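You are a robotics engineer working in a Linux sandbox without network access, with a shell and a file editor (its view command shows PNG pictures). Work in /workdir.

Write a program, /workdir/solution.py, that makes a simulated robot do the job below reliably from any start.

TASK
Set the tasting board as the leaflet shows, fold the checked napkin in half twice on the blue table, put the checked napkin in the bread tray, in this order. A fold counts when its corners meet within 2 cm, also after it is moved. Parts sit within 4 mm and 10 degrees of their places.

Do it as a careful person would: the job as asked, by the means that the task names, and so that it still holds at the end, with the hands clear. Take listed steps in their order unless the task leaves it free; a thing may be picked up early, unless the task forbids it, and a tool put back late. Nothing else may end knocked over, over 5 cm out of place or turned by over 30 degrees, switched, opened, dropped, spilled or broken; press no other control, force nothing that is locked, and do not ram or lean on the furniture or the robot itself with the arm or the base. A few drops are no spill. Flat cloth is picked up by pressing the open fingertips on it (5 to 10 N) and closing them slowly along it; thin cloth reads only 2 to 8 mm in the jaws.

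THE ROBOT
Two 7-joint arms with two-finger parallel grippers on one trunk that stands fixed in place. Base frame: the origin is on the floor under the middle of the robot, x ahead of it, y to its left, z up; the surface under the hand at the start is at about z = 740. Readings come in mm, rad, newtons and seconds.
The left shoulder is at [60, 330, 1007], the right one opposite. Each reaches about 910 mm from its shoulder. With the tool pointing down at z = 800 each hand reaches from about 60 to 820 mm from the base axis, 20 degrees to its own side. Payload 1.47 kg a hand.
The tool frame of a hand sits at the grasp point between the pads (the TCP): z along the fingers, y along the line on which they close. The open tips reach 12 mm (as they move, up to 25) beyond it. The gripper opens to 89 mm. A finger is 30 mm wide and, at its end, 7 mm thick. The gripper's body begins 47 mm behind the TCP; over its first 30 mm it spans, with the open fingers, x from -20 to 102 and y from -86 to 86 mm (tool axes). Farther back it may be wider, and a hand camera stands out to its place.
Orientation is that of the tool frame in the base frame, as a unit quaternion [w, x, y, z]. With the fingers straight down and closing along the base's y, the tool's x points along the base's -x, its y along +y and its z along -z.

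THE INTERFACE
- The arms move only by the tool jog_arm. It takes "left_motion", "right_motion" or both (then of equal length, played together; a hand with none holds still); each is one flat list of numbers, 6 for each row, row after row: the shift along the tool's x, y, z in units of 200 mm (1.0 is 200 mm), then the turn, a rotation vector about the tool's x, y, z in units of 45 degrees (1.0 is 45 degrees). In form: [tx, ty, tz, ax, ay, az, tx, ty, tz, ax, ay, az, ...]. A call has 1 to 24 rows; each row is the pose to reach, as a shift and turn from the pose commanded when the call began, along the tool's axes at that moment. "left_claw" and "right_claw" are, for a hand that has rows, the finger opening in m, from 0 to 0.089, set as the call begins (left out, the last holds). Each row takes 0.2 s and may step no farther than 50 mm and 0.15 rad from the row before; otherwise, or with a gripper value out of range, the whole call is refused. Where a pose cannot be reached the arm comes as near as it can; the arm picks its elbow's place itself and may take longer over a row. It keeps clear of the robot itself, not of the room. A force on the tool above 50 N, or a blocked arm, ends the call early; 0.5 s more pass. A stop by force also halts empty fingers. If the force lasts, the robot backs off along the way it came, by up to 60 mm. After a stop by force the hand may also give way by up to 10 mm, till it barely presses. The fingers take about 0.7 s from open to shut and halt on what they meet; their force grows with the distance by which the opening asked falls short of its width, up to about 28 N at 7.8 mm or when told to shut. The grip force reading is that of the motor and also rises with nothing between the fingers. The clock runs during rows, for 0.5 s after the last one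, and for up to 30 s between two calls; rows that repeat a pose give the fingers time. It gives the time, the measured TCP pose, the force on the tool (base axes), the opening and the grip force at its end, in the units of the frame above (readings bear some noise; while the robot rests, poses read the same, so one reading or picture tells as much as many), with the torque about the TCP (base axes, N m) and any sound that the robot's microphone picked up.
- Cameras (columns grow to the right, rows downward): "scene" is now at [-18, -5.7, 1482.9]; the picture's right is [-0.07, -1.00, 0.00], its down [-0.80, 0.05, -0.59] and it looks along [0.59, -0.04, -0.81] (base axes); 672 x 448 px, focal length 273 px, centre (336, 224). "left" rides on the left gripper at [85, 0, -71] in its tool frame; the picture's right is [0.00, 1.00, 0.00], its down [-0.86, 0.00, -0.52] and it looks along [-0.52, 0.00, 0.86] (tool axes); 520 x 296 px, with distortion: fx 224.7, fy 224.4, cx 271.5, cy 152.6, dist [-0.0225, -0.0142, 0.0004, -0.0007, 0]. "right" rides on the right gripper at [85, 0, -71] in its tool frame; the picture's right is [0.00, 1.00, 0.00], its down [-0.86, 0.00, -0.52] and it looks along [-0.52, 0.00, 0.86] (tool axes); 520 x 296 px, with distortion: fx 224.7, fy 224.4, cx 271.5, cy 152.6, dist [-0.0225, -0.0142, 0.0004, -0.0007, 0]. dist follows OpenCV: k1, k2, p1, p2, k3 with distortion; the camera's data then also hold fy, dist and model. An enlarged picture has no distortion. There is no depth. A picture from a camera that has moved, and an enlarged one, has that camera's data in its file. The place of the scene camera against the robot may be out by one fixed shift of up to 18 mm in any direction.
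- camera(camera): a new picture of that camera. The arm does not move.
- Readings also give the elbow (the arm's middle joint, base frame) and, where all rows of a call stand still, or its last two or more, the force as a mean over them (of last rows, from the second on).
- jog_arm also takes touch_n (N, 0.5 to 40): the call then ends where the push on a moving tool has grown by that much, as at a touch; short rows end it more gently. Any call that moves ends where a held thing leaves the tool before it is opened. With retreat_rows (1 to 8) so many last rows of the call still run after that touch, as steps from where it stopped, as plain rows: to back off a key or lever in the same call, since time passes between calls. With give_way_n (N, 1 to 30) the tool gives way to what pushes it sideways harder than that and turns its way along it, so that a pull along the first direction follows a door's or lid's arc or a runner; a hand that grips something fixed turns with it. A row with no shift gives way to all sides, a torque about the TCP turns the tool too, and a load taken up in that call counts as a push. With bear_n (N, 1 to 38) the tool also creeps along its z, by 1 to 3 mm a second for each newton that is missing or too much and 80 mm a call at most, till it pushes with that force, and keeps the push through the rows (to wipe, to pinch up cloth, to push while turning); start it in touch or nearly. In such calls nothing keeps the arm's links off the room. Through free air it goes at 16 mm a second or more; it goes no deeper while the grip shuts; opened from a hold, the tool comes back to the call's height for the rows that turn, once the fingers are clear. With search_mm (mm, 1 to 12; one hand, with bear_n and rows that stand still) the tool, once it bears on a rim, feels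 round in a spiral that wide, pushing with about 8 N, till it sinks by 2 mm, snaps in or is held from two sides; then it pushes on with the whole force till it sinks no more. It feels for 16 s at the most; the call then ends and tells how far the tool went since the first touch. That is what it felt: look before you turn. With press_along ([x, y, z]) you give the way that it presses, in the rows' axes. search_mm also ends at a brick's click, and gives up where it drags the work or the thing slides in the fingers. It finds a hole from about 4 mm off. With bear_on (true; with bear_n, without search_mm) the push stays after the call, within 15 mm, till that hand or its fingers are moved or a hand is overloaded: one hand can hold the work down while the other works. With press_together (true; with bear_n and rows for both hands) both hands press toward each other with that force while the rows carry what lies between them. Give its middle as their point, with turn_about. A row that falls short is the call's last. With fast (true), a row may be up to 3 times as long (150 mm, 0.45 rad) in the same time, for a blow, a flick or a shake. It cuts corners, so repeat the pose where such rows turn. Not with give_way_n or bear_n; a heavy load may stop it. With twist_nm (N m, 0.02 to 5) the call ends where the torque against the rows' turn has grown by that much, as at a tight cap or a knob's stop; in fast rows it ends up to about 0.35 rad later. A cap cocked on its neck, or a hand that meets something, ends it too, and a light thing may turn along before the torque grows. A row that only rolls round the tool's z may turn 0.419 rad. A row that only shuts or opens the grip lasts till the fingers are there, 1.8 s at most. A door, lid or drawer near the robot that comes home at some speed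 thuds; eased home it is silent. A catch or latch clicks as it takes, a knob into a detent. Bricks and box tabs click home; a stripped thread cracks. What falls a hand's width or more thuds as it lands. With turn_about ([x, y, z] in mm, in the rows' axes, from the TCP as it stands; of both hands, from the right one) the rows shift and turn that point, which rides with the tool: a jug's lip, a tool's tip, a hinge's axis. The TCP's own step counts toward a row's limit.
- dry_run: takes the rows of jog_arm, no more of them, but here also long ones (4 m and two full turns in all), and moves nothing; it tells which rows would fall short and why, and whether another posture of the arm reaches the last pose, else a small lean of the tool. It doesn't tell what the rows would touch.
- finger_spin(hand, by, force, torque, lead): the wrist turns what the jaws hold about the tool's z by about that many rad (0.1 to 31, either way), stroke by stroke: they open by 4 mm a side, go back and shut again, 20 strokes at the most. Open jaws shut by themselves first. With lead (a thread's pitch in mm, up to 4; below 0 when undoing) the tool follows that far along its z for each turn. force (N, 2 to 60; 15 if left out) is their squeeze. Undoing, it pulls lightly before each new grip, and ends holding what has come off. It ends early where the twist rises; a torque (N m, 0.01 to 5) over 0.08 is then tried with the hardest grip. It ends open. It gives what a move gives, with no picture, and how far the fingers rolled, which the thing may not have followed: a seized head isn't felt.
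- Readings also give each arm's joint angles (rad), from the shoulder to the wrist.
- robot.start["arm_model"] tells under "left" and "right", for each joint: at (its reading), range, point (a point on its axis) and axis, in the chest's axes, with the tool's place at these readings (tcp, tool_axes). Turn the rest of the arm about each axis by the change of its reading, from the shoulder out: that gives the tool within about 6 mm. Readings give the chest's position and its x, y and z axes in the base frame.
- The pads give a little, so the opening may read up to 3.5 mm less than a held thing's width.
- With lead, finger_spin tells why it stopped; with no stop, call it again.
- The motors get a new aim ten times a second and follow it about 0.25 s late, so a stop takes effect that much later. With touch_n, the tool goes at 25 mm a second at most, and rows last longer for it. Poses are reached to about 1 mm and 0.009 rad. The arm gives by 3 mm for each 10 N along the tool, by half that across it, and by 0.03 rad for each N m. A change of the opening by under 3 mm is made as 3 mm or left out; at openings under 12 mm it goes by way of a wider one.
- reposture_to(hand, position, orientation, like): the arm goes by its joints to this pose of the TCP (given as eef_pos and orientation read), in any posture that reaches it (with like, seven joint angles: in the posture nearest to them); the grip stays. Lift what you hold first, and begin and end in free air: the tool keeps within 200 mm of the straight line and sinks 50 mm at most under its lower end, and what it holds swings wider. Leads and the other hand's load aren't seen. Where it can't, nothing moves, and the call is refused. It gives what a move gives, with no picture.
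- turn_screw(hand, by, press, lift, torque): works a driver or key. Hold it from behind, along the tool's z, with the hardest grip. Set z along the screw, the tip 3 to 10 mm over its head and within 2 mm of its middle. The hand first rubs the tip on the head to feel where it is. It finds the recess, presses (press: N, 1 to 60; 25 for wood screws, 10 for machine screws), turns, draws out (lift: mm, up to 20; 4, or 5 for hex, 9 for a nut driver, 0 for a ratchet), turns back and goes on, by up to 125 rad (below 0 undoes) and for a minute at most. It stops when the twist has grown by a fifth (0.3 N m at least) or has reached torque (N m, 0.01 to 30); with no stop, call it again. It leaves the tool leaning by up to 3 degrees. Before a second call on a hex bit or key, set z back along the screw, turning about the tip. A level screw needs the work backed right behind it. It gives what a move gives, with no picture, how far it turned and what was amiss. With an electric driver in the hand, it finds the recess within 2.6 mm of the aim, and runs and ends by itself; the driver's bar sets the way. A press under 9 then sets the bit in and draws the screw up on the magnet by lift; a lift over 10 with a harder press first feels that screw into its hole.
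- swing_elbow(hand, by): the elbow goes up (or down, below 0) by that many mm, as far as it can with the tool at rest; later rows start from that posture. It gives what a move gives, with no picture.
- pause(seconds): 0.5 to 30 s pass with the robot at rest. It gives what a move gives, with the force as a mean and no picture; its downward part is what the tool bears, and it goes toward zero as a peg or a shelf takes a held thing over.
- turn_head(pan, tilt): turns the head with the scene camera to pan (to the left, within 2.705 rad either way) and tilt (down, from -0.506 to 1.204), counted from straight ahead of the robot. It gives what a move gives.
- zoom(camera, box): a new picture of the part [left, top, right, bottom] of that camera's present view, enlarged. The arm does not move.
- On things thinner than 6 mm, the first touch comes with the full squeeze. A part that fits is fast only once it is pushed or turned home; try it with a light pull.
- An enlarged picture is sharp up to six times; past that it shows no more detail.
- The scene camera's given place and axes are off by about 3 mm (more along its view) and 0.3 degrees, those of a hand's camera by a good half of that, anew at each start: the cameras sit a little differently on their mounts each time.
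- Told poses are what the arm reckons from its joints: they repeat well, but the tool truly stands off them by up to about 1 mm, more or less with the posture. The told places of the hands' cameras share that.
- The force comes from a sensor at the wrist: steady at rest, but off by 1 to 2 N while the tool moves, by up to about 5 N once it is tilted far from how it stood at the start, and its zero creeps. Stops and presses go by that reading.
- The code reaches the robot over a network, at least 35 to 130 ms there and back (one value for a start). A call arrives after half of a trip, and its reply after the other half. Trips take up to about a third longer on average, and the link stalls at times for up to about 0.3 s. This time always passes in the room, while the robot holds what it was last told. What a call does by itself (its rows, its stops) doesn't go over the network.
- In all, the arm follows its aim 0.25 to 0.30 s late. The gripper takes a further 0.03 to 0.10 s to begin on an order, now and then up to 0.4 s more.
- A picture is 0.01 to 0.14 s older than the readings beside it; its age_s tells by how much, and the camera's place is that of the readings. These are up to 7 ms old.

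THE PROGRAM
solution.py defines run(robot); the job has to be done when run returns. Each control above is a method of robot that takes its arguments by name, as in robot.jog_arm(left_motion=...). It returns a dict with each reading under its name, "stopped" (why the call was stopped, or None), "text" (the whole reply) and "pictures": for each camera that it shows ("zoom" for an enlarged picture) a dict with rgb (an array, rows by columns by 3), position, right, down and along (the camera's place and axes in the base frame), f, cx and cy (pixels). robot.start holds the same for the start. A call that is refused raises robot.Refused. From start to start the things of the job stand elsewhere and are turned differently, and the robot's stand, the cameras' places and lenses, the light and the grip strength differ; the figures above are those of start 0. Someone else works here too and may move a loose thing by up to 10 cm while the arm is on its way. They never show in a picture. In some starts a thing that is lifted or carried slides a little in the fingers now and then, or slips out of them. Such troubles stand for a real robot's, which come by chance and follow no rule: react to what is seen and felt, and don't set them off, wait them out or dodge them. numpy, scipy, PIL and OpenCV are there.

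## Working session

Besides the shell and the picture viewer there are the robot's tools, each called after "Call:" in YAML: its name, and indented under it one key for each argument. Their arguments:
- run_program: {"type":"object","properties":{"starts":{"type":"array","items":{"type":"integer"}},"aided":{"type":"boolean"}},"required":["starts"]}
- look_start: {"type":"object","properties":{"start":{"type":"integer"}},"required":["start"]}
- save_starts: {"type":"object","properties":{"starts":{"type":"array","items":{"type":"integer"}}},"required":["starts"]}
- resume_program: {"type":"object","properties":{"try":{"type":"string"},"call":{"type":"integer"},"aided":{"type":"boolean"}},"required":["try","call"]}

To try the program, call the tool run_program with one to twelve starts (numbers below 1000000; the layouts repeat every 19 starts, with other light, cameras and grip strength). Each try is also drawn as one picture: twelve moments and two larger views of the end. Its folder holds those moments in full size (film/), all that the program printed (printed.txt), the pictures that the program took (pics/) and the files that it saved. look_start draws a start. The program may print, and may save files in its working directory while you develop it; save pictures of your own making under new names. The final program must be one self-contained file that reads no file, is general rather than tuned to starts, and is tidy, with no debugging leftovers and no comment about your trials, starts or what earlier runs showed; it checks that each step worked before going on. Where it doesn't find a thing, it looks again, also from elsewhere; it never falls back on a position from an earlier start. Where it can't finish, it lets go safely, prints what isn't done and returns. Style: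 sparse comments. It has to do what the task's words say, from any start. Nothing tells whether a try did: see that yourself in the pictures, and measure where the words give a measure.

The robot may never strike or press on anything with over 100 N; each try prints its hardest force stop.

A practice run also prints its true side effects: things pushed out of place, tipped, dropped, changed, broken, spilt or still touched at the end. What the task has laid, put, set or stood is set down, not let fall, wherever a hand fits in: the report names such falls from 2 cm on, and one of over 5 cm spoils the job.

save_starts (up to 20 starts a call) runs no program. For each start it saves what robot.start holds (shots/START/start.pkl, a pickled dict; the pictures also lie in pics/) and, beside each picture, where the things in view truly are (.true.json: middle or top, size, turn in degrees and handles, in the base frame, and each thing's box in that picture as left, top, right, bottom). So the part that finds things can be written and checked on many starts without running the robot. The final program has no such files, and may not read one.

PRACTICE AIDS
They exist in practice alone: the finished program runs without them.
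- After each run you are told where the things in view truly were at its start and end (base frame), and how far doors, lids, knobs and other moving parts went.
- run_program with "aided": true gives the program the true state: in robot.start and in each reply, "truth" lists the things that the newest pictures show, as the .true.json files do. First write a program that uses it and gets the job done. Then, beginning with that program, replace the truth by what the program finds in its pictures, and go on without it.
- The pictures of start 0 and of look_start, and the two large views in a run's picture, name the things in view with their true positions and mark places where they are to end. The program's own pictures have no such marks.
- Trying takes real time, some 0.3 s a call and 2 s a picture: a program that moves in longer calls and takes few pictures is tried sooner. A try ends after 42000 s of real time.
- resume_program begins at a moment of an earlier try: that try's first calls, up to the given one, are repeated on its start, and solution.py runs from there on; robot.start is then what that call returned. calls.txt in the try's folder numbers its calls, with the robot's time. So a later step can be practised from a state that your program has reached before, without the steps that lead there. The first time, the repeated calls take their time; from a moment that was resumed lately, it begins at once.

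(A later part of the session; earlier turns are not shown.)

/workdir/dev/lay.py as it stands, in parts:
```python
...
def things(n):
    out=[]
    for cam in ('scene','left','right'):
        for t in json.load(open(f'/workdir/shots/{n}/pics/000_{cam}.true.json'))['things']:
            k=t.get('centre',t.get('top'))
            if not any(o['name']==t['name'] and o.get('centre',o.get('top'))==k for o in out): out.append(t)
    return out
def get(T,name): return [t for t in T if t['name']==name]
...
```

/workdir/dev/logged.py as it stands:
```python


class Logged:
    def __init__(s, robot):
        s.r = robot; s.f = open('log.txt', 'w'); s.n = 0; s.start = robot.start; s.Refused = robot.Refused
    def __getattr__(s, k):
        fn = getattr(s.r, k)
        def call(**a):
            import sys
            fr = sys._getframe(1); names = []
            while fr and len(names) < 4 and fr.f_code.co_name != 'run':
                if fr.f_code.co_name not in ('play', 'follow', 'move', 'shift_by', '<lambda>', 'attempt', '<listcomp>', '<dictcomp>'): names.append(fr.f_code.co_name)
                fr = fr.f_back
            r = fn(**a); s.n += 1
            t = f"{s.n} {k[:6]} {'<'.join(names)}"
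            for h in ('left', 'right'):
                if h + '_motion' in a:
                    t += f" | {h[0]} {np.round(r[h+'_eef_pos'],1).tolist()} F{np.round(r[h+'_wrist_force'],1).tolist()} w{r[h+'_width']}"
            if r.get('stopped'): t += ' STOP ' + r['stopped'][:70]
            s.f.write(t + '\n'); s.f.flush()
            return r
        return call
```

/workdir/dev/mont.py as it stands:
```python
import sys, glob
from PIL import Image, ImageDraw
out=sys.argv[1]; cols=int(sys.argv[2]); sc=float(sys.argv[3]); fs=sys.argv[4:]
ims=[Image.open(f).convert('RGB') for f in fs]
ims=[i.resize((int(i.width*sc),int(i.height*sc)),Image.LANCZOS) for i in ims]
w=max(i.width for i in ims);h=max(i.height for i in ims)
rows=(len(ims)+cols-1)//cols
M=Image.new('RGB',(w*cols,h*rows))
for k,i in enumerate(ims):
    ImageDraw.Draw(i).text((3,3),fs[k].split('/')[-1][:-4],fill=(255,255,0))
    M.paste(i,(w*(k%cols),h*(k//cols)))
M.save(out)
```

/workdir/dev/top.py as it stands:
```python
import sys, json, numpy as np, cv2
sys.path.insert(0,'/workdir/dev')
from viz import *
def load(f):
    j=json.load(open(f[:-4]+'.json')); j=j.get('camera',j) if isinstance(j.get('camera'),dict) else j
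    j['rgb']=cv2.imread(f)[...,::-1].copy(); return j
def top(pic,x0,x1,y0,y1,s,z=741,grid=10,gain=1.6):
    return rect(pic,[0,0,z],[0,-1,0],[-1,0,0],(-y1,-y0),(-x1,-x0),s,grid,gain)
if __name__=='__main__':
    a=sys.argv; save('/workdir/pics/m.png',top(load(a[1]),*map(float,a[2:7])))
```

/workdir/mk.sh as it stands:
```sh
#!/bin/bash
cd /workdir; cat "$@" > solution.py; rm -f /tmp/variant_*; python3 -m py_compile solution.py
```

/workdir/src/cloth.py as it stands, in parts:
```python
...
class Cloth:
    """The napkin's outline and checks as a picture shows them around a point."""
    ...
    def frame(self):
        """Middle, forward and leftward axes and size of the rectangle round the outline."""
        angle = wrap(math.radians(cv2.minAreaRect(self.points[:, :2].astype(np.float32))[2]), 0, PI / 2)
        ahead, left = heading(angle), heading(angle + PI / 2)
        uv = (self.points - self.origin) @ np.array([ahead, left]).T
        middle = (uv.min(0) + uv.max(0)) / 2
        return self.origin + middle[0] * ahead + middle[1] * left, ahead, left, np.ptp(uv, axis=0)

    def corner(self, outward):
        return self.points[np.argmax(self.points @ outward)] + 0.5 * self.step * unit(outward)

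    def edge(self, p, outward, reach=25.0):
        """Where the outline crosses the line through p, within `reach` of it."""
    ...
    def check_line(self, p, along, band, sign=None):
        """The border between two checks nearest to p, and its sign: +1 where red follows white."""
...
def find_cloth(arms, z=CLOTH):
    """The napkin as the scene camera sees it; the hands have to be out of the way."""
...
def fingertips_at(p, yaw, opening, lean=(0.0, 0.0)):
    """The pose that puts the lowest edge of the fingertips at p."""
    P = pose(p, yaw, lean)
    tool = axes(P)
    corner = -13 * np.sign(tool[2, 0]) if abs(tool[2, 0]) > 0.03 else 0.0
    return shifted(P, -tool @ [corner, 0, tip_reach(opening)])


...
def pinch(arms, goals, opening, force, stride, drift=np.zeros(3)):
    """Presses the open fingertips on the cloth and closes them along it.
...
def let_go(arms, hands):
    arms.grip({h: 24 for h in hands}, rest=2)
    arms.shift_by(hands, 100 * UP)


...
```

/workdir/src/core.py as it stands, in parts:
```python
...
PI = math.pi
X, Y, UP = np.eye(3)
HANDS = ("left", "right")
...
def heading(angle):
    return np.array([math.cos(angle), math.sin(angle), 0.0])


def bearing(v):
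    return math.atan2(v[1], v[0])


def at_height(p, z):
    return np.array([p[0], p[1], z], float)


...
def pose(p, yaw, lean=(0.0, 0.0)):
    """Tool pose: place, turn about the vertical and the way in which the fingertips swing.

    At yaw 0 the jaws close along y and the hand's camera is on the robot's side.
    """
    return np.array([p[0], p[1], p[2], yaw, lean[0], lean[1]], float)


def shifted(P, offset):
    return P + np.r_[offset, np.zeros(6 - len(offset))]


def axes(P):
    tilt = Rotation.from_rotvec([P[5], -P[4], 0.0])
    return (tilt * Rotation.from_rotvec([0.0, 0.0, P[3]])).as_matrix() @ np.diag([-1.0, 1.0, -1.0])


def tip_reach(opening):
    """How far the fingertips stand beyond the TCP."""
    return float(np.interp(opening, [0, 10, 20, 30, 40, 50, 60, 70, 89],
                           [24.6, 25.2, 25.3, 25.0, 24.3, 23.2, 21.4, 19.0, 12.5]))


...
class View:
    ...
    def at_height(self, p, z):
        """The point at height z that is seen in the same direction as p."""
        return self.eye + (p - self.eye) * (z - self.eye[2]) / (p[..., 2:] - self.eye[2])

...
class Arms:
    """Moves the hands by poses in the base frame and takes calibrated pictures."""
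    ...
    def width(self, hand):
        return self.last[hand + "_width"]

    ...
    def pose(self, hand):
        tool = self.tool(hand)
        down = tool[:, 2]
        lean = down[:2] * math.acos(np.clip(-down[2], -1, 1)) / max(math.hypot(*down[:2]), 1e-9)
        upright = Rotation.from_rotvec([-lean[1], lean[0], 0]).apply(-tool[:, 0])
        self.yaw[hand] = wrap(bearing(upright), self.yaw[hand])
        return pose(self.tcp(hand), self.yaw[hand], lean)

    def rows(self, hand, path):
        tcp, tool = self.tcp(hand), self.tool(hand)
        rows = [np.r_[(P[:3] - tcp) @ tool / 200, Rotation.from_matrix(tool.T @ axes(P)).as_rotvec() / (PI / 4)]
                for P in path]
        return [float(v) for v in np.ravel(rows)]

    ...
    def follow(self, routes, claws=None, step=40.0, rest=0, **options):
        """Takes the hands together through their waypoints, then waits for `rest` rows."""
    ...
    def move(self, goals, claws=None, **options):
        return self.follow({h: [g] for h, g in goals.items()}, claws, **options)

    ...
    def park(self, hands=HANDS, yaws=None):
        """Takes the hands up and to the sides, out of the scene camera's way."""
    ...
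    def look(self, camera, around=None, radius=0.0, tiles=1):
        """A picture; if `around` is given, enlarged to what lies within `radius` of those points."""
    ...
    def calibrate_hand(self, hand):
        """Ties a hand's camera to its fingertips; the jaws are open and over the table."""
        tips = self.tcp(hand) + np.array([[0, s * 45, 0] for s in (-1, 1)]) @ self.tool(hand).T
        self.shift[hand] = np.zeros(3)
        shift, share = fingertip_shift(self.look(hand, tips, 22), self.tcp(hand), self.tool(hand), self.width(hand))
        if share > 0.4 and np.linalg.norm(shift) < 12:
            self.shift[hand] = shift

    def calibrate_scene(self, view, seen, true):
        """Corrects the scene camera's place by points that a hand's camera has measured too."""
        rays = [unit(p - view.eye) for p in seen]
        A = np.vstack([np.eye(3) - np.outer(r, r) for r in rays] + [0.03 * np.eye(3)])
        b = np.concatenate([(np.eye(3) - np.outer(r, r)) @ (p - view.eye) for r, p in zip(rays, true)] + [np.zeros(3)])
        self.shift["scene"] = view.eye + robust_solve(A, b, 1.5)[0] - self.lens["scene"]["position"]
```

Call:
run_program:
  starts: [1,12,9,2,4,5]
  aided: true

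```text
start 1: the program ran to its end; ended at 117 s after 78 calls; force stops 0; side effects: none; picture: runs/065_start1/film.png
truly, at the start (base frame, mm): beer tasting board middle [581.0, -243.0, 751.0], turned -89.0 degrees; tasting glass middle [434.0, -136.0, 784.0], turned -58.0 degrees; wheat beer card middle [270.0, -308.0, 770.0], turned -90.0 degrees; tasting glass middle [343.0, -161.0, 784.0], turned 49.0 degrees; pale beer card middle [270.0, -176.0, 770.0], turned -90.0 degrees; tasting glass middle [436.0, -263.0, 784.0], turned 97.0 degrees; amber beer card middle [270.0, -374.0, 770.0], turned -90.0 degrees; tasting glass middle [471.0, -399.0, 784.0], turned -46.0 degrees; hoppy beer card middle [270.0, -242.0, 770.0], turned -90.0 degrees; checked napkin middle [396.0, 107.0, 740.0], its own corners [[216.0, 299.0, 741.0], [207.0, -63.0, 741.0], [567.0, -79.0, 741.0], [576.0, 284.0, 741.0]], 100% lying open; blue table top [545.0, 70.0, 740.0], turned -90.0 degrees; bread tray top [434.0, 472.0, 745.0], turned -92.0 degrees; leaflet middle [784.0, -199.0, 873.0], turned -92.0 degrees; bread tray middle [434.0, 472.0, 755.0], turned -92.0 degrees
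truly, at the end (base frame, mm): beer tasting board middle [581.0, -243.0, 751.0], turned -89.0 degrees; tasting glass middle [434.0, -136.0, 784.0], turned -58.0 degrees; wheat beer card middle [270.0, -308.0, 770.0], turned -90.0 degrees; tasting glass middle [343.0, -161.0, 784.0], turned 49.0 degrees; pale beer card middle [270.0, -176.0, 770.0], turned -90.0 degrees; tasting glass middle [436.0, -263.0, 784.0], turned 97.0 degrees; amber beer card middle [270.0, -374.0, 770.0], turned -90.0 degrees; tasting glass middle [471.0, -399.0, 784.0], turned -46.0 degrees; hoppy beer card middle [270.0, -242.0, 770.0], turned -90.0 degrees; checked napkin middle [428.0, 470.0, 748.0], its own corners [[352.0, 382.0, 746.0], [332.0, 403.0, 747.0], [330.0, 382.0, 746.0], [341.0, 392.0, 746.0]], 28% lying open; blue table top [545.0, 70.0, 740.0], turned -90.0 degrees; bread tray top [434.0, 472.0, 745.0], turned -92.0 degrees; bread tray middle [434.0, 472.0, 755.0], turned -92.0 degrees
pinch [2.1, 2.1] top-lower [-6.  9.] [-7. 11.]
pinch [3.1, 2.1] fold2 x [ 15  -4 -12   0] y [-4 -3 -1  7] z [0 1 0 0] SPREAD 27
pinch [2.1] tray x [13 -7 -9  2] y [-8 13 -8  2] z [5 6 5 5] SPREAD 29
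corner in tray -86 -92

start 12: the program ran to its end; ended at 116 s after 79 calls; force stops 0; side effects: none; picture: runs/065_start12/film.png
truly, at the start (base frame, mm): beer tasting board middle [602.0, -334.0, 751.0], turned 88.0 degrees; tasting glass middle [427.0, -155.0, 784.0], turned 2.0 degrees; wheat beer card middle [320.0, -308.0, 770.0], turned -90.0 degrees; tasting glass middle [471.0, -327.0, 784.0], turned 115.0 degrees; pale beer card middle [320.0, -176.0, 770.0], turned -90.0 degrees; tasting glass middle [422.0, -235.0, 784.0], turned -71.0 degrees; amber beer card middle [320.0, -374.0, 770.0], turned -90.0 degrees; tasting glass middle [437.0, -491.0, 784.0], turned 147.0 degrees; hoppy beer card middle [320.0, -242.0, 770.0], turned -90.0 degrees; checked napkin middle [449.0, 94.0, 740.0], its own corners [[266.0, 283.0, 741.0], [263.0, -79.0, 741.0], [623.0, -89.0, 741.0], [626.0, 274.0, 741.0]], 100% lying open; blue table top [595.0, 70.0, 740.0], turned -90.0 degrees; bread tray top [488.0, 428.0, 745.0], turned -92.0 degrees
truly, at the end (base frame, mm): beer tasting board middle [602.0, -334.0, 751.0], turned 88.0 degrees; tasting glass middle [427.0, -155.0, 784.0], turned 2.0 degrees; wheat beer card middle [320.0, -308.0, 770.0], turned -90.0 degrees; tasting glass middle [471.0, -327.0, 784.0], turned 115.0 degrees; pale beer card middle [320.0, -176.0, 770.0], turned -90.0 degrees; tasting glass middle [422.0, -235.0, 784.0], turned -71.0 degrees; amber beer card middle [320.0, -374.0, 770.0], turned -90.0 degrees; tasting glass middle [437.0, -491.0, 784.0], turned 147.0 degrees; hoppy beer card middle [320.0, -242.0, 770.0], turned -90.0 degrees; checked napkin middle [487.0, 428.0, 748.0], its own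 corners [[380.0, 366.0, 746.0], [413.0, 335.0, 747.0], [422.0, 316.0, 746.0], [401.0, 345.0, 746.0]], 30% lying open; blue table top [595.0, 70.0, 740.0], turned -90.0 degrees; bread tray top [488.0, 428.0, 745.0], turned -92.0 degrees; bread tray middle [488.0, 428.0, 755.0], turned -92.0 degrees
pinch [2.0, 2.4] top-lower [-7.  9.] [-7.  8.]
pinch [2.8, 1.6] fold2 x [-22  11  16  -6] y [ 31 -19 -21   9] z [0 0 0 0] SPREAD 64
pinch [10.4] tray x [-24   9  18  -3] y [ 26  -6 -24   4] z [5 6 5 5] SPREAD 65
corner in tray -90 -81

start 9: the program ran to its end; ended at 115 s after 79 calls; force stops 0; side effects: none; picture: runs/065_start9/film.png
truly, at the start (base frame, mm): beer tasting board middle [585.0, -340.0, 751.0], turned 85.0 degrees; tasting glass middle [462.0, -175.0, 784.0], turned 168.0 degrees; wheat beer card middle [270.0, -308.0, 770.0], turned -90.0 degrees; tasting glass middle [337.0, -490.0, 784.0], turned -4.0 degrees; pale beer card middle [270.0, -176.0, 770.0], turned -90.0 degrees; tasting glass middle [335.0, -360.0, 784.0], turned 42.0 degrees; amber beer card middle [270.0, -374.0, 770.0], turned -90.0 degrees; tasting glass middle [440.0, -444.0, 784.0], turned 89.0 degrees; hoppy beer card middle [270.0, -242.0, 770.0], turned -90.0 degrees; checked napkin middle [441.0, 81.0, 740.0], its own corners [[286.0, 294.0, 741.0], [233.0, -65.0, 741.0], [588.0, -124.0, 741.0], [641.0, 235.0, 741.0]], 100% lying open; blue table top [545.0, 70.0, 740.0], turned -90.0 degrees; bread tray top [476.0, 452.0, 745.0], turned -82.0 degrees; leaflet middle [770.0, -222.0, 873.0], turned -89.0 degrees
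truly, at the end (base frame, mm): beer tasting board middle [585.0, -340.0, 751.0], turned 85.0 degrees; tasting glass middle [462.0, -175.0, 784.0], turned 168.0 degrees; wheat beer card middle [270.0, -308.0, 770.0], turned -90.0 degrees; tasting glass middle [337.0, -490.0, 784.0], turned -4.0 degrees; pale beer card middle [270.0, -176.0, 770.0], turned -90.0 degrees; tasting glass middle [335.0, -360.0, 784.0], turned 42.0 degrees; amber beer card middle [270.0, -374.0, 770.0], turned -90.0 degrees; tasting glass middle [440.0, -444.0, 784.0], turned 89.0 degrees; hoppy beer card middle [270.0, -242.0, 770.0], turned -90.0 degrees; checked napkin middle [474.0, 457.0, 748.0], its own corners [[412.0, 355.0, 746.0], [399.0, 359.0, 748.0], [395.0, 359.0, 746.0], [409.0, 360.0, 747.0]], 26% lying open; blue table top [545.0, 70.0, 740.0], turned -90.0 degrees; bread tray top [476.0, 452.0, 745.0], turned -82.0 degrees; bread tray middle [476.0, 452.0, 755.0], turned -82.0 degrees
pinch [1.9, 1.9] top-lower [-4. 10.] [-6. 10.]
pinch [3.0, 2.2] fold2 x [ 7 -3 -8  3] y [-2 -4  1  4] z [0 2 0 0] SPREAD 15
pinch [3.3] tray x [ 8 -5 -9  5] y [-3  1  1  2] z [5 7 5 6] SPREAD 17
corner in tray -83 -85

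start 2: the program ran to its end; ended at 119 s after 78 calls; force stops 0; side effects: none; picture: runs/065_start2/film.png
truly, at the start (base frame, mm): beer tasting board middle [658.0, -468.0, 751.0], turned -83.0 degrees; tasting glass middle [503.0, -350.0, 784.0], turned -160.0 degrees; wheat beer card middle [370.0, -458.0, 770.0], turned -90.0 degrees; tasting glass middle [437.0, -478.0, 784.0], turned 7.0 degrees; pale beer card middle [370.0, -326.0, 770.0], turned -90.0 degrees; tasting glass middle [297.0, -544.0, 784.0], turned 68.0 degrees; amber beer card middle [370.0, -524.0, 770.0], turned -90.0 degrees; tasting glass middle [490.0, -584.0, 784.0], turned -143.0 degrees; hoppy beer card middle [370.0, -392.0, 770.0], turned -90.0 degrees; checked napkin middle [557.0, -44.0, 740.0], its own corners [[376.0, 147.0, 741.0], [369.0, -215.0, 741.0], [729.0, -229.0, 741.0], [735.0, 134.0, 742.0]], 100% lying open; blue table top [645.0, -80.0, 740.0], turned -90.0 degrees; bread tray top [636.0, 301.0, 745.0], turned -116.0 degrees
truly, at the end (base frame, mm): beer tasting board middle [658.0, -468.0, 751.0], turned -83.0 degrees; tasting glass middle [503.0, -350.0, 784.0], turned -160.0 degrees; wheat beer card middle [370.0, -458.0, 770.0], turned -90.0 degrees; tasting glass middle [437.0, -478.0, 784.0], turned 7.0 degrees; pale beer card middle [370.0, -326.0, 770.0], turned -90.0 degrees; tasting glass middle [297.0, -544.0, 784.0], turned 68.0 degrees; amber beer card middle [370.0, -524.0, 770.0], turned -90.0 degrees; tasting glass middle [490.0, -584.0, 784.0], turned -143.0 degrees; hoppy beer card middle [370.0, -392.0, 770.0], turned -90.0 degrees; checked napkin middle [634.0, 308.0, 749.0], its own corners [[539.0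, 252.0, 746.0], [514.0, 284.0, 747.0], [508.0, 276.0, 746.0], [523.0, 276.0, 746.0]], 27% lying open; blue table top [645.0, -80.0, 740.0], turned -90.0 degrees; bread tray top [636.0, 301.0, 745.0], turned -116.0 degrees; domed lid middle [530.0, 785.0, 748.0], turned -90.0 degrees; strawberry tiramisu cup middle [530.0, 875.0, 770.0], turned -50.0 degrees
pinch [2.2, 2.5] top-lower [-7.  9.] [-8. 10.]
pinch [2.5, 2.9] fold2 x [ 26 -12 -14  -1] y [16 -4 -8 -4] z [0 1 0 0] SPREAD 47
pinch [4.0] tray x [ 18  -7 -13   2] y [-20  12   4   4] z [5 6 5 5] SPREAD 41
corner in tray -76 -91

start 4: the program ran to its end; ended at 113 s after 79 calls; force stops 0; side effects: none; picture: runs/065_start4/film.png
truly, at the start (base frame, mm): beer tasting board middle [598.0, -326.0, 751.0], turned -107.0 degrees; tasting glass middle [364.0, -201.0, 784.0], turned -99.0 degrees; wheat beer card middle [320.0, -358.0, 770.0], turned -90.0 degrees; tasting glass middle [454.0, -187.0, 784.0], turned -111.0 degrees; pale beer card middle [320.0, -226.0, 770.0], turned -90.0 degrees; tasting glass middle [405.0, -360.0, 784.0], turned 149.0 degrees; amber beer card middle [320.0, -424.0, 770.0], turned -90.0 degrees; tasting glass middle [523.0, -531.0, 784.0], turned 93.0 degrees; hoppy beer card middle [320.0, -292.0, 770.0], turned -90.0 degrees; checked napkin middle [475.0, 45.0, 740.0], its own corners [[291.0, 234.0, 741.0], [290.0, -129.0, 741.0], [650.0, -138.0, 741.0], [651.0, 226.0, 741.0]], 100% lying open; blue table top [595.0, 20.0, 740.0], turned -90.0 degrees; bread tray top [501.0, 438.0, 745.0], turned -75.0 degrees; leaflet middle [839.0, -322.0, 873.0], turned -91.0 degrees
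truly, at the end (base frame, mm): beer tasting board middle [598.0, -326.0, 751.0], turned -107.0 degrees; tasting glass middle [364.0, -201.0, 784.0], turned -99.0 degrees; wheat beer card middle [320.0, -358.0, 770.0], turned -90.0 degrees; tasting glass middle [454.0, -187.0, 784.0], turned -111.0 degrees; pale beer card middle [320.0, -226.0, 770.0], turned -90.0 degrees; tasting glass middle [405.0, -360.0, 784.0], turned 149.0 degrees; amber beer card middle [320.0, -424.0, 770.0], turned -90.0 degrees; tasting glass middle [523.0, -531.0, 784.0], turned 93.0 degrees; hoppy beer card middle [320.0, -292.0, 770.0], turned -90.0 degrees; checked napkin middle [500.0, 441.0, 749.0], its own corners [[440.0, 337.0, 746.0], [439.0, 340.0, 749.0], [428.0, 339.0, 748.0], [433.0, 344.0, 747.0]], 26% lying open; blue table top [595.0, 20.0, 740.0], turned -90.0 degrees; bread tray top [501.0, 438.0, 745.0], turned -75.0 degrees; bread tray middle [501.0, 438.0, 755.0], turned -75.0 degrees; domed lid middle [480.0, 885.0, 748.0], turned -90.0 degrees
pinch [1.9, 1.9] top-lower [-7.  9.] [-7. 10.]
pinch [3.2, 1.9] fold2 x [-2 10 -7 -2] y [  1 -10   2   7] z [0 2 2 1] SPREAD 21
pinch [1.9] tray x [ 5  4 -7 -2] y [-3  0 -1  4] z [5 8 7 6] SPREAD 12
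corner in tray -78 -89

start 5: the program ran to its end; ended at 116 s after 77 calls; force stops 0; side effects: none; picture: runs/065_start5/film.png
truly, at the start (base frame, mm): beer tasting board middle [687.0, -382.0, 751.0], turned -92.0 degrees; tasting glass middle [538.0, -322.0, 784.0], turned -2.0 degrees; wheat beer card middle [370.0, -408.0, 770.0], turned -90.0 degrees; tasting glass middle [393.0, -593.0, 784.0], turned -136.0 degrees; pale beer card middle [370.0, -276.0, 770.0], turned -90.0 degrees; tasting glass middle [430.0, -224.0, 784.0], turned 31.0 degrees; amber beer card middle [370.0, -474.0, 770.0], turned -90.0 degrees; tasting glass middle [450.0, -400.0, 784.0], turned -139.0 degrees; hoppy beer card middle [370.0, -342.0, 770.0], turned -90.0 degrees; checked napkin middle [525.0, -5.0, 740.0], its own corners [[341.0, 184.0, 741.0], [339.0, -179.0, 741.0], [700.0, -188.0, 741.0], [701.0, 176.0, 741.0]], 100% lying open; blue table top [645.0, -30.0, 740.0], turned -90.0 degrees; bread tray top [602.0, 342.0, 745.0], turned -102.0 degrees
truly, at the end (base frame, mm): beer tasting board middle [687.0, -382.0, 751.0], turned -92.0 degrees; tasting glass middle [538.0, -322.0, 784.0], turned -2.0 degrees; wheat beer card middle [370.0, -408.0, 770.0], turned -90.0 degrees; tasting glass middle [393.0, -593.0, 784.0], turned -136.0 degrees; pale beer card middle [370.0, -276.0, 770.0], turned -90.0 degrees; tasting glass middle [430.0, -224.0, 784.0], turned 31.0 degrees; amber beer card middle [370.0, -474.0, 770.0], turned -90.0 degrees; tasting glass middle [450.0, -400.0, 784.0], turned -139.0 degrees; hoppy beer card middle [370.0, -342.0, 770.0], turned -90.0 degrees; checked napkin middle [603.0, 339.0, 748.0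], its own corners [[513.0, 264.0, 746.0], [501.0, 281.0, 748.0], [495.0, 268.0, 746.0], [505.0, 276.0, 746.0]], 28% lying open; blue table top [645.0, -30.0, 740.0], turned -90.0 degrees; bread tray top [602.0, 342.0, 745.0], turned -102.0 degrees; domed lid middle [530.0, 835.0, 748.0], turned -90.0 degrees
pinch [1.9, 2.6] top-lower [-7. 10.] [-7.  9.]
pinch [3.2, 1.9] fold2 x [ 10   1 -10  -2] y [-4 -4  0  8] z [0 2 0 0] SPREAD 20
pinch [1.9] tray x [10 -2 -8  2] y [-8  9 -4  4] z [5 7 5 5] SPREAD 21
corner in tray -89 -82
```

```bash
cd /workdir; ls runs/065_start12/pics | grep png | tr '\n' ' '; F=""; for s in 12 2 9 1; do F="$F $(ls runs/065_start$s/pics/*right.png | tail -2) $(ls runs/065_start$s/pics/*left.png | tail -1)"; done; python3 dev/mont.py pics/m.png 3 0.9 $F
```

```text
000_left.png 000_right.png 000_scene.png 007_scene.png 008_scene.png 009_zoom.png 011_zoom.png 012_left.png 013_zoom.png 014_right.png 033_scene.png 035_scene.png 036_zoom.png 040_zoom.png 041_zoom.png 057_right.png 058_left.png 060_right.png 061_left.png 068_scene.png 072_scene.png 073_zoom.png 076_zoom.png 094_scene.png 095_zoom.png 
```

View /workdir/pics/m.png

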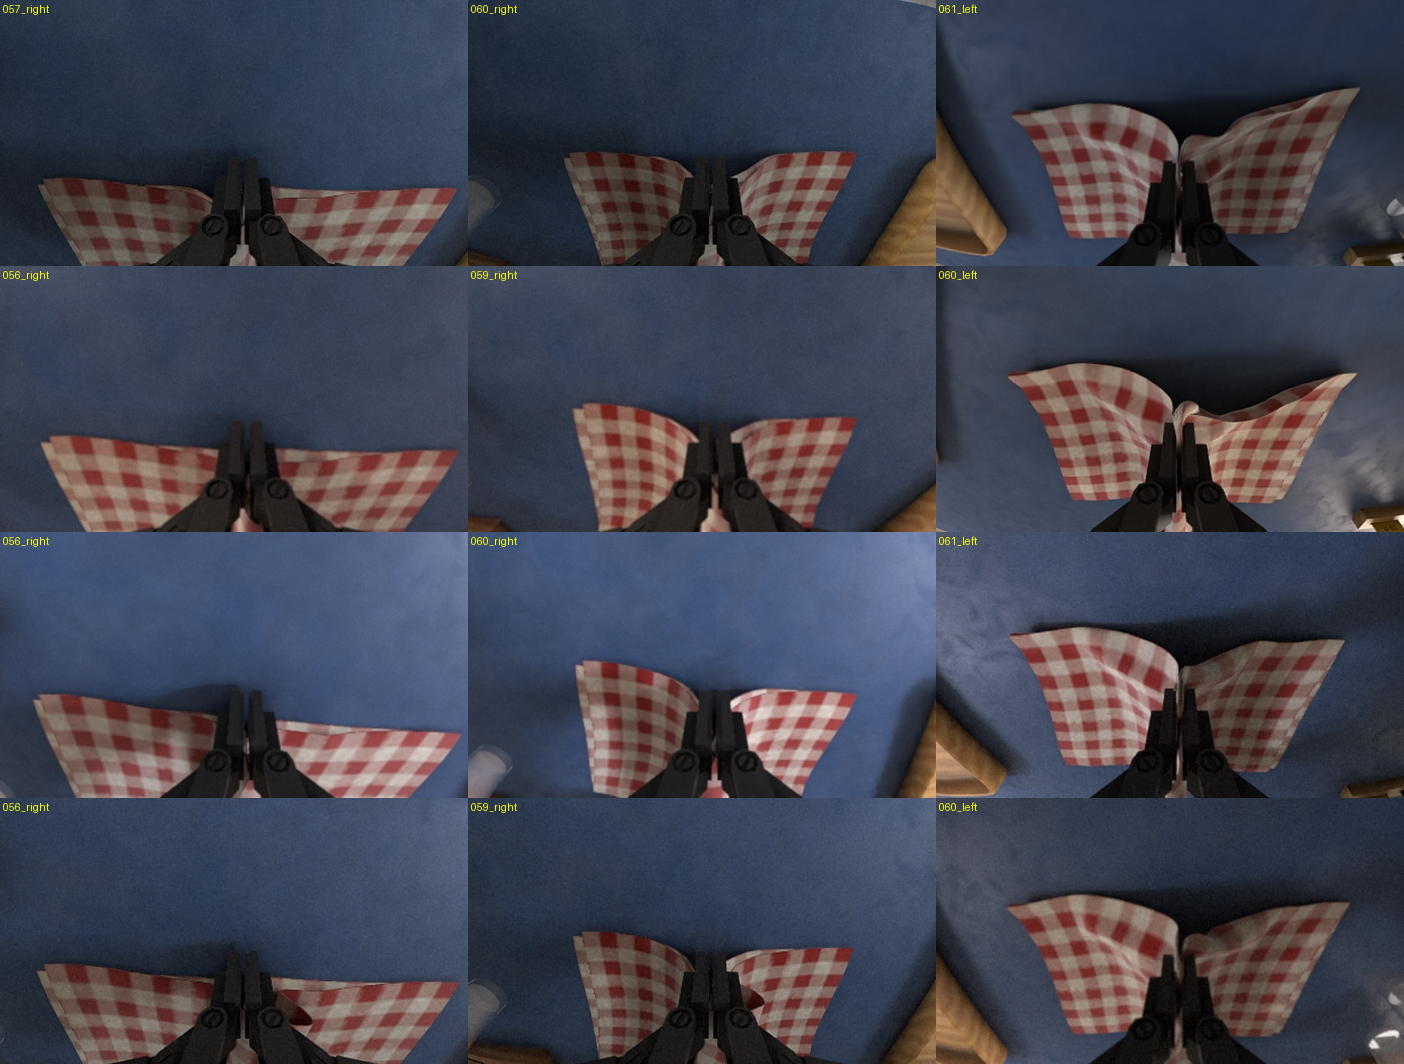

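```bash
cd /workdir
python3 - <<'E'
import pickle,glob,numpy as np
s=pickle.load(open(sorted(glob.glob('shots/*/start.pkl'))[0],'rb'))
for h in ('left','right'):
    m=s['arm_model'][h]
    print(h,[np.round(j['range'],2).tolist() for j in (m['joints'] if 'joints' in m else m)])
E
cat dev/ik.py; cat dev/lay.py | head -30; cat dev/tops.py
```

```text
import pickle,numpy as np,math
from scipy.spatial.transform import Rotation as Rot
from scipy.optimize import least_squares
S=pickle.load(open('/workdir/shots/0/start.pkl','rb')); M=S['arm_model']; chest=np.array([0,0,1007.])
def fk(hand,q):
    m=M[hand]; J=[dict(point=p,axis=np.array(a)/np.linalg.norm(a),at=t) for p,a,t in zip(m['point'],m['axis'],m['at'])]; R=np.eye(3); t=np.zeros(3); P=[]
    for j,a in zip(J,q):
        p=np.array(j['point'],float); P.append(R@p+t+chest); r=Rot.from_rotvec(np.array(j['axis'])*(a-j['at'])).as_matrix()
        t=R@(p-r@p)+t; R=R@r
    return R@np.array(m['tcp'])+t+chest, R@np.array(m['tool_axes']).T, np.array(P)
def ik(hand,p,T,q0,fix=None):
    def f(q):
        a,R,_=fk(hand,q); e=np.r_[(a-p)/100,Rot.from_matrix(R.T@T).as_rotvec()]
        return np.r_[e,q[fix[0]]-fix[1]] if fix else e
    r=least_squares(f,q0); return r.x,r.cost
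import json, numpy as np, glob, math
def things(n):
    out=[]
    for cam in ('scene','left','right'):
        for t in json.load(open(f'/workdir/shots/{n}/pics/000_{cam}.true.json'))['things']:
            k=t.get('centre',t.get('top'))
            if not any(o['name']==t['name'] and o.get('centre',o.get('top'))==k for o in out): out.append(t)
    return out
def get(T,name): return [t for t in T if t['name']==name]
def boxdist(p,c,size,yaw):
    a=math.radians(yaw); d=np.array(p[:2])-np.array(c[:2]); u=abs(d@[math.cos(a),math.sin(a)])-size[0]/2; v=abs(d@[-math.sin(a),math.cos(a)])-size[1]/2
    return math.hypot(max(u,0),max(v,0)) if max(u,v)>0 else max(u,v)
if __name__=='__main__':
  for n in range(19):
    T=things(n); C=np.array(get(T,'checked napkin')[0]['own_corners']); c=C.mean(0)
    g=lambda sx,sy: C[np.argmax((C-c)@[sx,sy,0])]
    FL,FR,NL,NR=g(1,1),g(1,-1),g(-1,1),g(-1,-1)
    B=get(T,'beer tasting board')[0]; tr=get(T,'bread tray')[0]; lf=get(T,'leaflet'); tb=get(T,'blue table')[0]
    a=math.radians(B['yaw']); u=np.array([math.cos(a),math.sin(a)]); v=np.array([-u[1],u[0]])
    W=[np.array(B['centre'][:2])+u*k+v*16 for k in (-108,108)]
    R=(FR+NR)/2; L=(FL+NL)/2
    cards=[t for t in T if 'card' in t['name']]
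    print(n,'c',c[:2].round(),'R',R[:2].round(),'board %.0f'%boxdist(R,B['centre'],B['size'],B['yaw']),'well',[ (w-R[:2]).round().tolist() for w in W if np.linalg.norm(w-R[:2])<200],'card',min(((np.array(t['centre'][:2])-R[:2]).round().tolist() for t in cards),key=np.linalg.norm),'L',L[:2].round(),'tray %.0f'%boxdist(L,tr['top'],[255,255],tr['yaw']),tr['top'][:2],round((tr['yaw']+45)%90-45),'edge',tb['top'][0]-350)
import sys,glob; sys.path.insert(0,'/workdir/dev')
from top import *
x0,x1,y0,y1,s=map(float,sys.argv[1:6]); ims=[]
for a in sys.argv[6:]:
    d,_,k=a.partition(':'); f=sorted(glob.glob(f'/workdir/runs/{d}/pics/*zoom.png'))[int(k or -1)]
    im=top(load(f),x0,x1,y0,y1,s); cv2.putText(im,a,(3,14),0,0.5,(255,255,0),1); ims.append(im)
save('/workdir/pics/m.png',np.hstack(ims))Traceback (most recent call last):
  File "<stdin>", line 5, in <module>
TypeError: string indices must be integers, not 'str'
```

```bash
cd /workdir; python3 - <<'E'
import pickle,numpy as np
s=pickle.load(open('shots/0/start.pkl','rb'))
for h in ('left','right'):
    print(h,np.round(s['arm_model'][h]['range'],2).tolist())
E
python3 dev/lay.py
```

```text
left [[-3.05, 3.05], [-2.02, 2.06], [-3.05, 3.05], [-0.05, 3.16], [-3.05, 3.05], [-1.66, 3.11], [-3.05, 3.05]]
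right [[-3.05, 3.05], [-2.02, 2.06], [-3.05, 3.05], [-0.05, 3.16], [-3.05, 3.05], [-1.66, 3.11], [-3.05, 3.05]]
0 c [512.   8.] R [ 518. -173.] board 120 well [[123.0, -132.0]] card [-148.0, -102.0] L [505. 190.] tray 61 [602.0, 366.0] -8 edge 295.0
1 c [392. 110.] R [387. -71.] board 140 well [] card [-117.0, -105.0] L [396. 292.] tray 54 [434.0, 472.0] -2 edge 195.0
2 c [552. -41.] R [ 549. -222.] board 112 well [[112.0, -137.0]] card [-179.0, -104.0] L [556. 140.] tray 52 [636.0, 301.0] -26 edge 295.0
3 c [510.   0.] R [ 511. -182.] board 31 well [[44.0, -72.0]] card [-191.0, -94.0] L [510. 182.] tray 88 [434.0, 385.0] 13 edge 245.0
4 c [470.  48.] R [ 470. -134.] board 125 well [[175.0, -94.0]] card [-150.0, -92.0] L [471. 230.] tray 66 [501.0, 438.0] 15 edge 245.0
5 c [520.  -2.] R [ 520. -184.] board 128 well [] card [-150.0, -92.0] L [521. 180.] tray 48 [602.0, 342.0] -12 edge 295.0
6 c [434. -48.] R [ 431. -229.] board 266 well [] card [-111.0, -97.0] L [436. 134.] tray 73 [493.0, 343.0] 7 edge 245.0
7 c [550. 104.] R [560. -77.] board 70 well [[136.0, -64.0]] card [-190.0, -98.0] L [540. 286.] tray 20 [496.0, 450.0] -15 edge 295.0
8 c [492.  43.] R [ 486. -138.] board 82 well [[150.0, -62.0]] card [-166.0, -88.0] L [499. 224.] tray 46 [574.0, 402.0] 3 edge 245.0
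9 c [437.  85.] R [410. -94.] board 163 well [] card [-140.0, -82.0] L [464. 264.] tray 56 [476.0, 452.0] 8 edge 195.0
10 c [542. 105.] R [540. -76.] board 121 well [] card [-170.0, -98.0] L [546. 287.] tray 32 [477.0, 481.0] -20 edge 295.0
11 c [491. -54.] R [ 489. -236.] board 98 well [[161.0, -76.0]] card [-169.0, -90.0] L [494. 128.] tray 64 [525.0, 330.0] 12 edge 245.0
12 c [444.  97.] R [443. -84.] board 149 well [] card [-123.0, -92.0] L [446. 278.] tray 23 [488.0, 428.0] -2 edge 245.0
13 c [580.  54.] R [ 579. -128.] board 119 well [[125.0, -121.0]] card [-159.0, -47.0] L [582. 235.] tray 74 [612.0, 435.0] -13 edge 345.0
14 c [502. 149.] R [513. -32.] board 84 well [[141.0, -80.0]] card [-143.0, -93.0] L [492. 330.] tray 69 [541.0, 522.0] -7 edge 295.0
15 c [532.  77.] R [ 521. -102.] board 100 well [[167.0, -37.0]] card [-151.0, -73.0] L [544. 256.] tray 38 [574.0, 426.0] 6 edge 295.0
16 c [512.  55.] R [ 502. -126.] board 68 well [[98.0, -101.0]] card [-132.0, -99.0] L [522. 236.] tray 89 [602.0, 439.0] -17 edge 295.0
17 c [558.  65.] R [ 558. -116.] board 149 well [[158.0, -114.0]] card [-138.0, -109.0] L [559. 246.] tray 30 [591.0, 406.0] 3 edge 345.0
18 c [556.  52.] R [ 557. -129.] board 39 well [[76.0, -73.0]] card [-187.0, -97.0] L [556. 232.] tray 93 [642.0, 448.0] -3 edge 295.0
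```

```bash
cd /workdir && python3 - <<'E'
import sys; sys.path.insert(0,'dev')
from lay import *
for n in range(19):
    T=things(n); c=np.array(get(T,'checked napkin')[0]['own_corners']).mean(0)
    print(n,c[:2].round(),sorted([(np.array(g['centre'][:2])-c[:2]).round().astype(int).tolist() for g in get(T,'tasting glass')],key=lambda p:-p[1])[:2],end=' | ')
E
```

```text
0 [512.   8.] [[-2, -245], [-26, -353]] | 1 [392. 110.] [[42, -246], [-48, -271]] | 2 [552. -41.] [[-49, -309], [-115, -437]] | 3 [510.   0.] [[-268, -188], [-90, -231]] | 4 [470.  48.] [[-16, -235], [-106, -249]] | 5 [520.  -2.] [[-90, -222], [18, -320]] | 6 [434. -48.] [[-190, -218], [-46, -236]] | 7 [550. 104.] [[-9, -241], [-83, -324]] | 8 [492.  43.] [[-230, -299], [-112, -382]] | 9 [437.  85.] [[25, -260], [-102, -445]] | 10 [542. 105.] [[-222, -257], [-28, -281]] | 11 [491. -54.] [[-221, -239], [-68, -288]] | 12 [444.  97.] [[-18, -252], [-22, -332]] | 13 [580.  54.] [[-212, -192], [20, -294]] | 14 [502. 149.] [[-8, -260], [-190, -323]] | 15 [532.  77.] [[-56, -307], [-29, -458]] | 16 [512.  55.] [[-42, -279], [-224, -384]] | 17 [558.  65.] [[-66, -244], [-206, -275]] | 18 [556.  52.] [[-62, -276], [-264, -322]] | 
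```

```bash
cd /workdir && cat > dev/common.py <<'E'


def variant(n):
    import os
    k=0
    while True:
        try: os.close(os.open(f'/tmp/variant_{k}',os.O_CREAT|os.O_EXCL)); return k%n
        except FileExistsError: k+=1
def truth(robot,name):
    for t in robot.camera(camera='scene')['truth']:
        if t['name']==name: return t
def corners(robot): return np.array(truth(robot,'checked napkin')['own_corners'],float)
def report(robot,tag,d,c):
    C=corners(robot); m=C.mean(0); I=lambda v:np.round(v).astype(int).tolist()
    print(tag,'d',I((C-m)@d),'c',I((C-m)@c),'z',I(C[:,2]-741),'SPREAD',round(max(np.linalg.norm(p-q) for p in C for q in C))); return C
def local(robot,tag,S,d,c):
    C=corners(robot)-S; print(tag,[[int(round(p@d+180)),int(round(p@c+90)),int(p[2])] for p in C]); return C
def tips(p,yaw,lean=(0,0),opening=0):
    P=pose(p,yaw,lean); return shifted(P,-axes(P)[:,2]*tip_reach(opening))
class Resumed:
    def __init__(s, robot):
        s.r = robot; pics = {c: robot.camera(camera=c)['pictures'][c] for c in ('scene', 'left', 'right')}
        s.start = dict(robot.pause(seconds=0.5), pictures=pics)
    def __getattr__(s, k): return getattr(s.r, k)
E
cat > dev/f1.py <<'E'


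def fold1(arms,S,th):
    d,c=heading(th),heading(th+PI/2)
    rough = find_cloth(arms)
    middle, ahead, left, size = rough.frame()
    outward = {"left": left, "right": -left}; yaws={'left':PI/2,'right':1.5*PI}
    arms.move({h: pose(at_height(middle + o * (size[1] / 2 - 10), 890), yaws[h]+bearing(ahead)) for h, o in outward.items()},
              {h: 89 for h in HANDS}, rest=2)
    seen, cs, sides = [], [], {}
    for h, o in outward.items():
        arms.calibrate_hand(h)
        sides[h] = Cloth(arms.look(h), middle + o * size[1] / 2, 250)
        for e in (o + ahead, o - ahead):
            seen.append(rough.corner(e)); cs.append(sides[h].corner(e))
    far_left, near_left, far_right, near_right = cs
    arms.calibrate_scene(rough.view, seen, cs)
    spots, sign = {}, None
    for h, p in (("left", (far_left + near_left) / 2), ("right", (far_right + near_right) / 2)):
        spots[h], sign = sides[h].check_line(sides[h].edge(p, outward[h]) - 20.5 * outward[h], ahead, 10, sign)
    line = spots["left"] - spots["right"]; half=np.linalg.norm(line)/2
    a0=bearing(line)-PI/2
    goals = {h: fingertips_at(p, yaws[h] + a0, 40) for h, p in spots.items()}
    arms.move({h: shifted(P, 45 * UP) for h, P in goals.items()}, {h: 40 for h in HANDS})
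    base = pinch(arms, goals, 40, 7, 40)
    centre = at_height((spots["left"] + spots["right"]) / 2,0); a1=th+PI/2; hang,drag=170,30
    def both(m,a,z): return {h: pose(at_height(m+s*half*heading(a+PI/2),base[h][2]+z),yaws[h]+a) for h,s in zip(HANDS,(1,-1))}
    end=S+90*c; first=end-(hang+drag+25)*c
    steps=[both(centre,a0,hang+27)]+[both(centre+t*(first-centre),a0+t*(a1-a0),hang+27) for t in np.linspace(0,1,6)[1:]]
    steps+=[both(end+(s-hang-drag)*c,a1,z) for s,z in [(0,hang-2),(0.3*hang,0.72*hang),(0.6*hang,0.42*hang),(0.85*hang,0.2*hang),(hang+0.3*drag,14),(hang+drag,10)]]
    arms.follow({h:[s[h] for s in steps] for h in HANDS},step=20)
    print('w',arms.width('left'),arms.width('right'),'half',round(half))
    let_go(arms,['right'])
def flap(S,th,beta,a,phi):
    """Maps material (u,v) to space, for a flap raised by phi about the hinge through (a,0) at angle beta."""
    d,c,h=heading(th),heading(th+PI/2),heading(th+beta); o=S+(a-180)*d-90*c; Rm=Rotation.from_rotvec(phi*h)
    return lambda u,v: o+Rm.apply((u-a)*d+v*c)
E
cat > dev/e11.py <<'E'
S,TH=np.array([505.,-40,741]),-PI/4
def run(robot):
    robot=Logged(robot); arms=Arms(robot); d,c=heading(TH),heading(TH+PI/2)
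    arms.park(yaws={'left':PI/2,'right':1.5*PI})
    fold1(arms,S,TH); local(robot,'strip',S,d,c); print('calls',robot.n)
    arms.move({'right':pose([330,-330,880],PI/2,(0,0.5))})
    arms.look('scene',S,230)
    M0=arms.pose('left')
    for beta,a,lean in ((60,25,0.6),(45,15,0.6)):
        beta=math.radians(beta); h=heading(TH+beta)
        arms.follow({'left':[tips(flap(S,TH,beta,a,t*PI/2)(20,160)+(1-t)*10*UP,TH+PI+t*beta,-t*lean*h[:2]) for t in (0.25,0.5,0.75,1)]},step=15,rest=2)
        local(robot,'flap',S,d,c); K=S-150*d-40*c
        arms.look('scene',K+40*UP,110); arms.look('right',K+40*UP,110)
        G=flap(S,TH,beta,a,PI/2)(18,45)
        for lam in (0.8,1.0):
            P=tips(G,TH+beta+PI,lam*h[:2]); print(robot.dry_run(right_motion=arms.rows('right',[shifted(P,[0,-100,100]),shifted(P,60*UP),P]))['text'][:150])
        arms.follow({'left':[tips(flap(S,TH,beta,a,t*PI/2)(20,160)+(1-t)*10*UP,TH+PI+t*beta,-t*lean*h[:2]) for t in (0.75,0.5,0.25)]+[M0]},step=15,rest=2)
    local(robot,'back',S,d,c)
E
./mk.sh src/core.py src/cloth.py dev/logged.py dev/common.py dev/f1.py dev/e11.py
```

```text
(no output)
```

Call:
run_program:
  starts: [2]
  aided: true

```text
start 2: the program crashed; ended at 52 s after 31 calls; force stops 0; side effects: bread napkin is still touched; picture: runs/066_start2/film.png
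truly, at the start (base frame, mm): beer tasting board middle [658.0, -468.0, 751.0], turned -83.0 degrees; tasting glass middle [503.0, -350.0, 784.0], turned -160.0 degrees; wheat beer card middle [370.0, -458.0, 770.0], turned -90.0 degrees; tasting glass middle [437.0, -478.0, 784.0], turned 7.0 degrees; pale beer card middle [370.0, -326.0, 770.0], turned -90.0 degrees; tasting glass middle [297.0, -544.0, 784.0], turned 68.0 degrees; amber beer card middle [370.0, -524.0, 770.0], turned -90.0 degrees; tasting glass middle [490.0, -584.0, 784.0], turned -143.0 degrees; hoppy beer card middle [370.0, -392.0, 770.0], turned -90.0 degrees; checked napkin middle [557.0, -44.0, 740.0], its own corners [[376.0, 147.0, 741.0], [369.0, -215.0, 741.0], [729.0, -229.0, 741.0], [735.0, 134.0, 742.0]], 100% lying open; blue table top [645.0, -80.0, 740.0], turned -90.0 degrees; bread tray top [636.0, 301.0, 745.0], turned -116.0 degrees
truly, at the end (base frame, mm): beer tasting board middle [658.0, -468.0, 751.0], turned -83.0 degrees; tasting glass middle [503.0, -350.0, 784.0], turned -160.0 degrees; pale beer card middle [370.0, -326.0, 770.0], turned -90.0 degrees; tasting glass middle [297.0, -544.0, 784.0], turned 68.0 degrees; amber beer card middle [370.0, -524.0, 770.0], turned -90.0 degrees; hoppy beer card middle [370.0, -392.0, 770.0], turned -90.0 degrees; checked napkin middle [515.0, -32.0, 749.0], its own corners [[325.0, 53.0, 747.0], [572.0, -211.0, 741.0], [584.0, -210.0, 741.0], [336.0, 54.0, 741.0]], 44% lying open; blue table top [645.0, -80.0, 740.0], turned -90.0 degrees; bread tray top [636.0, 301.0, 745.0], turned -116.0 degrees; bread tray middle [636.0, 301.0, 755.0], turned -116.0 degrees
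w 2.2 2.2 half 163
strip [[-15, 21, 1], [348, 16, 0], [356, 26, 0], [-7, 27, 0]]
calls 23
flap [[-13, 28, 6], [348, 16, 0], [356, 26, 0], [-6, 37, 0]]
Traceback (most recent call last):
  File "solution.py", line 690, in run
    P=tips(G,TH+beta+PI,lam*h[:2]); print(robot.dry_run(right_motion=arms.rows('right',[shifted(P,[0,-100,100]),shifted(P,60*UP),P]))['text'][:150])
                                          ~~~~~~~~~~~~~^^^^^^^^^^^^^^^^^^^^^^^^^^^^^^^^^^^^^^^^^^^^^^^^^^^^^^^^^^^^^^^^^^^^^^^^^^^^^^
  File "solution.py", line 609, in call
    t += f" | {h[0]} {np.round(r[h+'_eef_pos'],1).tolist()} F{np.round(r[h+'_wrist_force'],1).tolist()} w{r[h+'_width']}"
                               ~^^^^^^^^^^^^^^
KeyError: 'right_eef_pos'
```

```bash
cd /workdir && sed -i "s/if h + '_motion' in a:/if h + '_motion' in a and h + '_eef_pos' in r:/" dev/logged.py; python3 dev/mont.py pics/m.png 3 0.75 $(ls runs/066_start2/pics/*zoom.png | tail -3)
```

```text
(no output)
```

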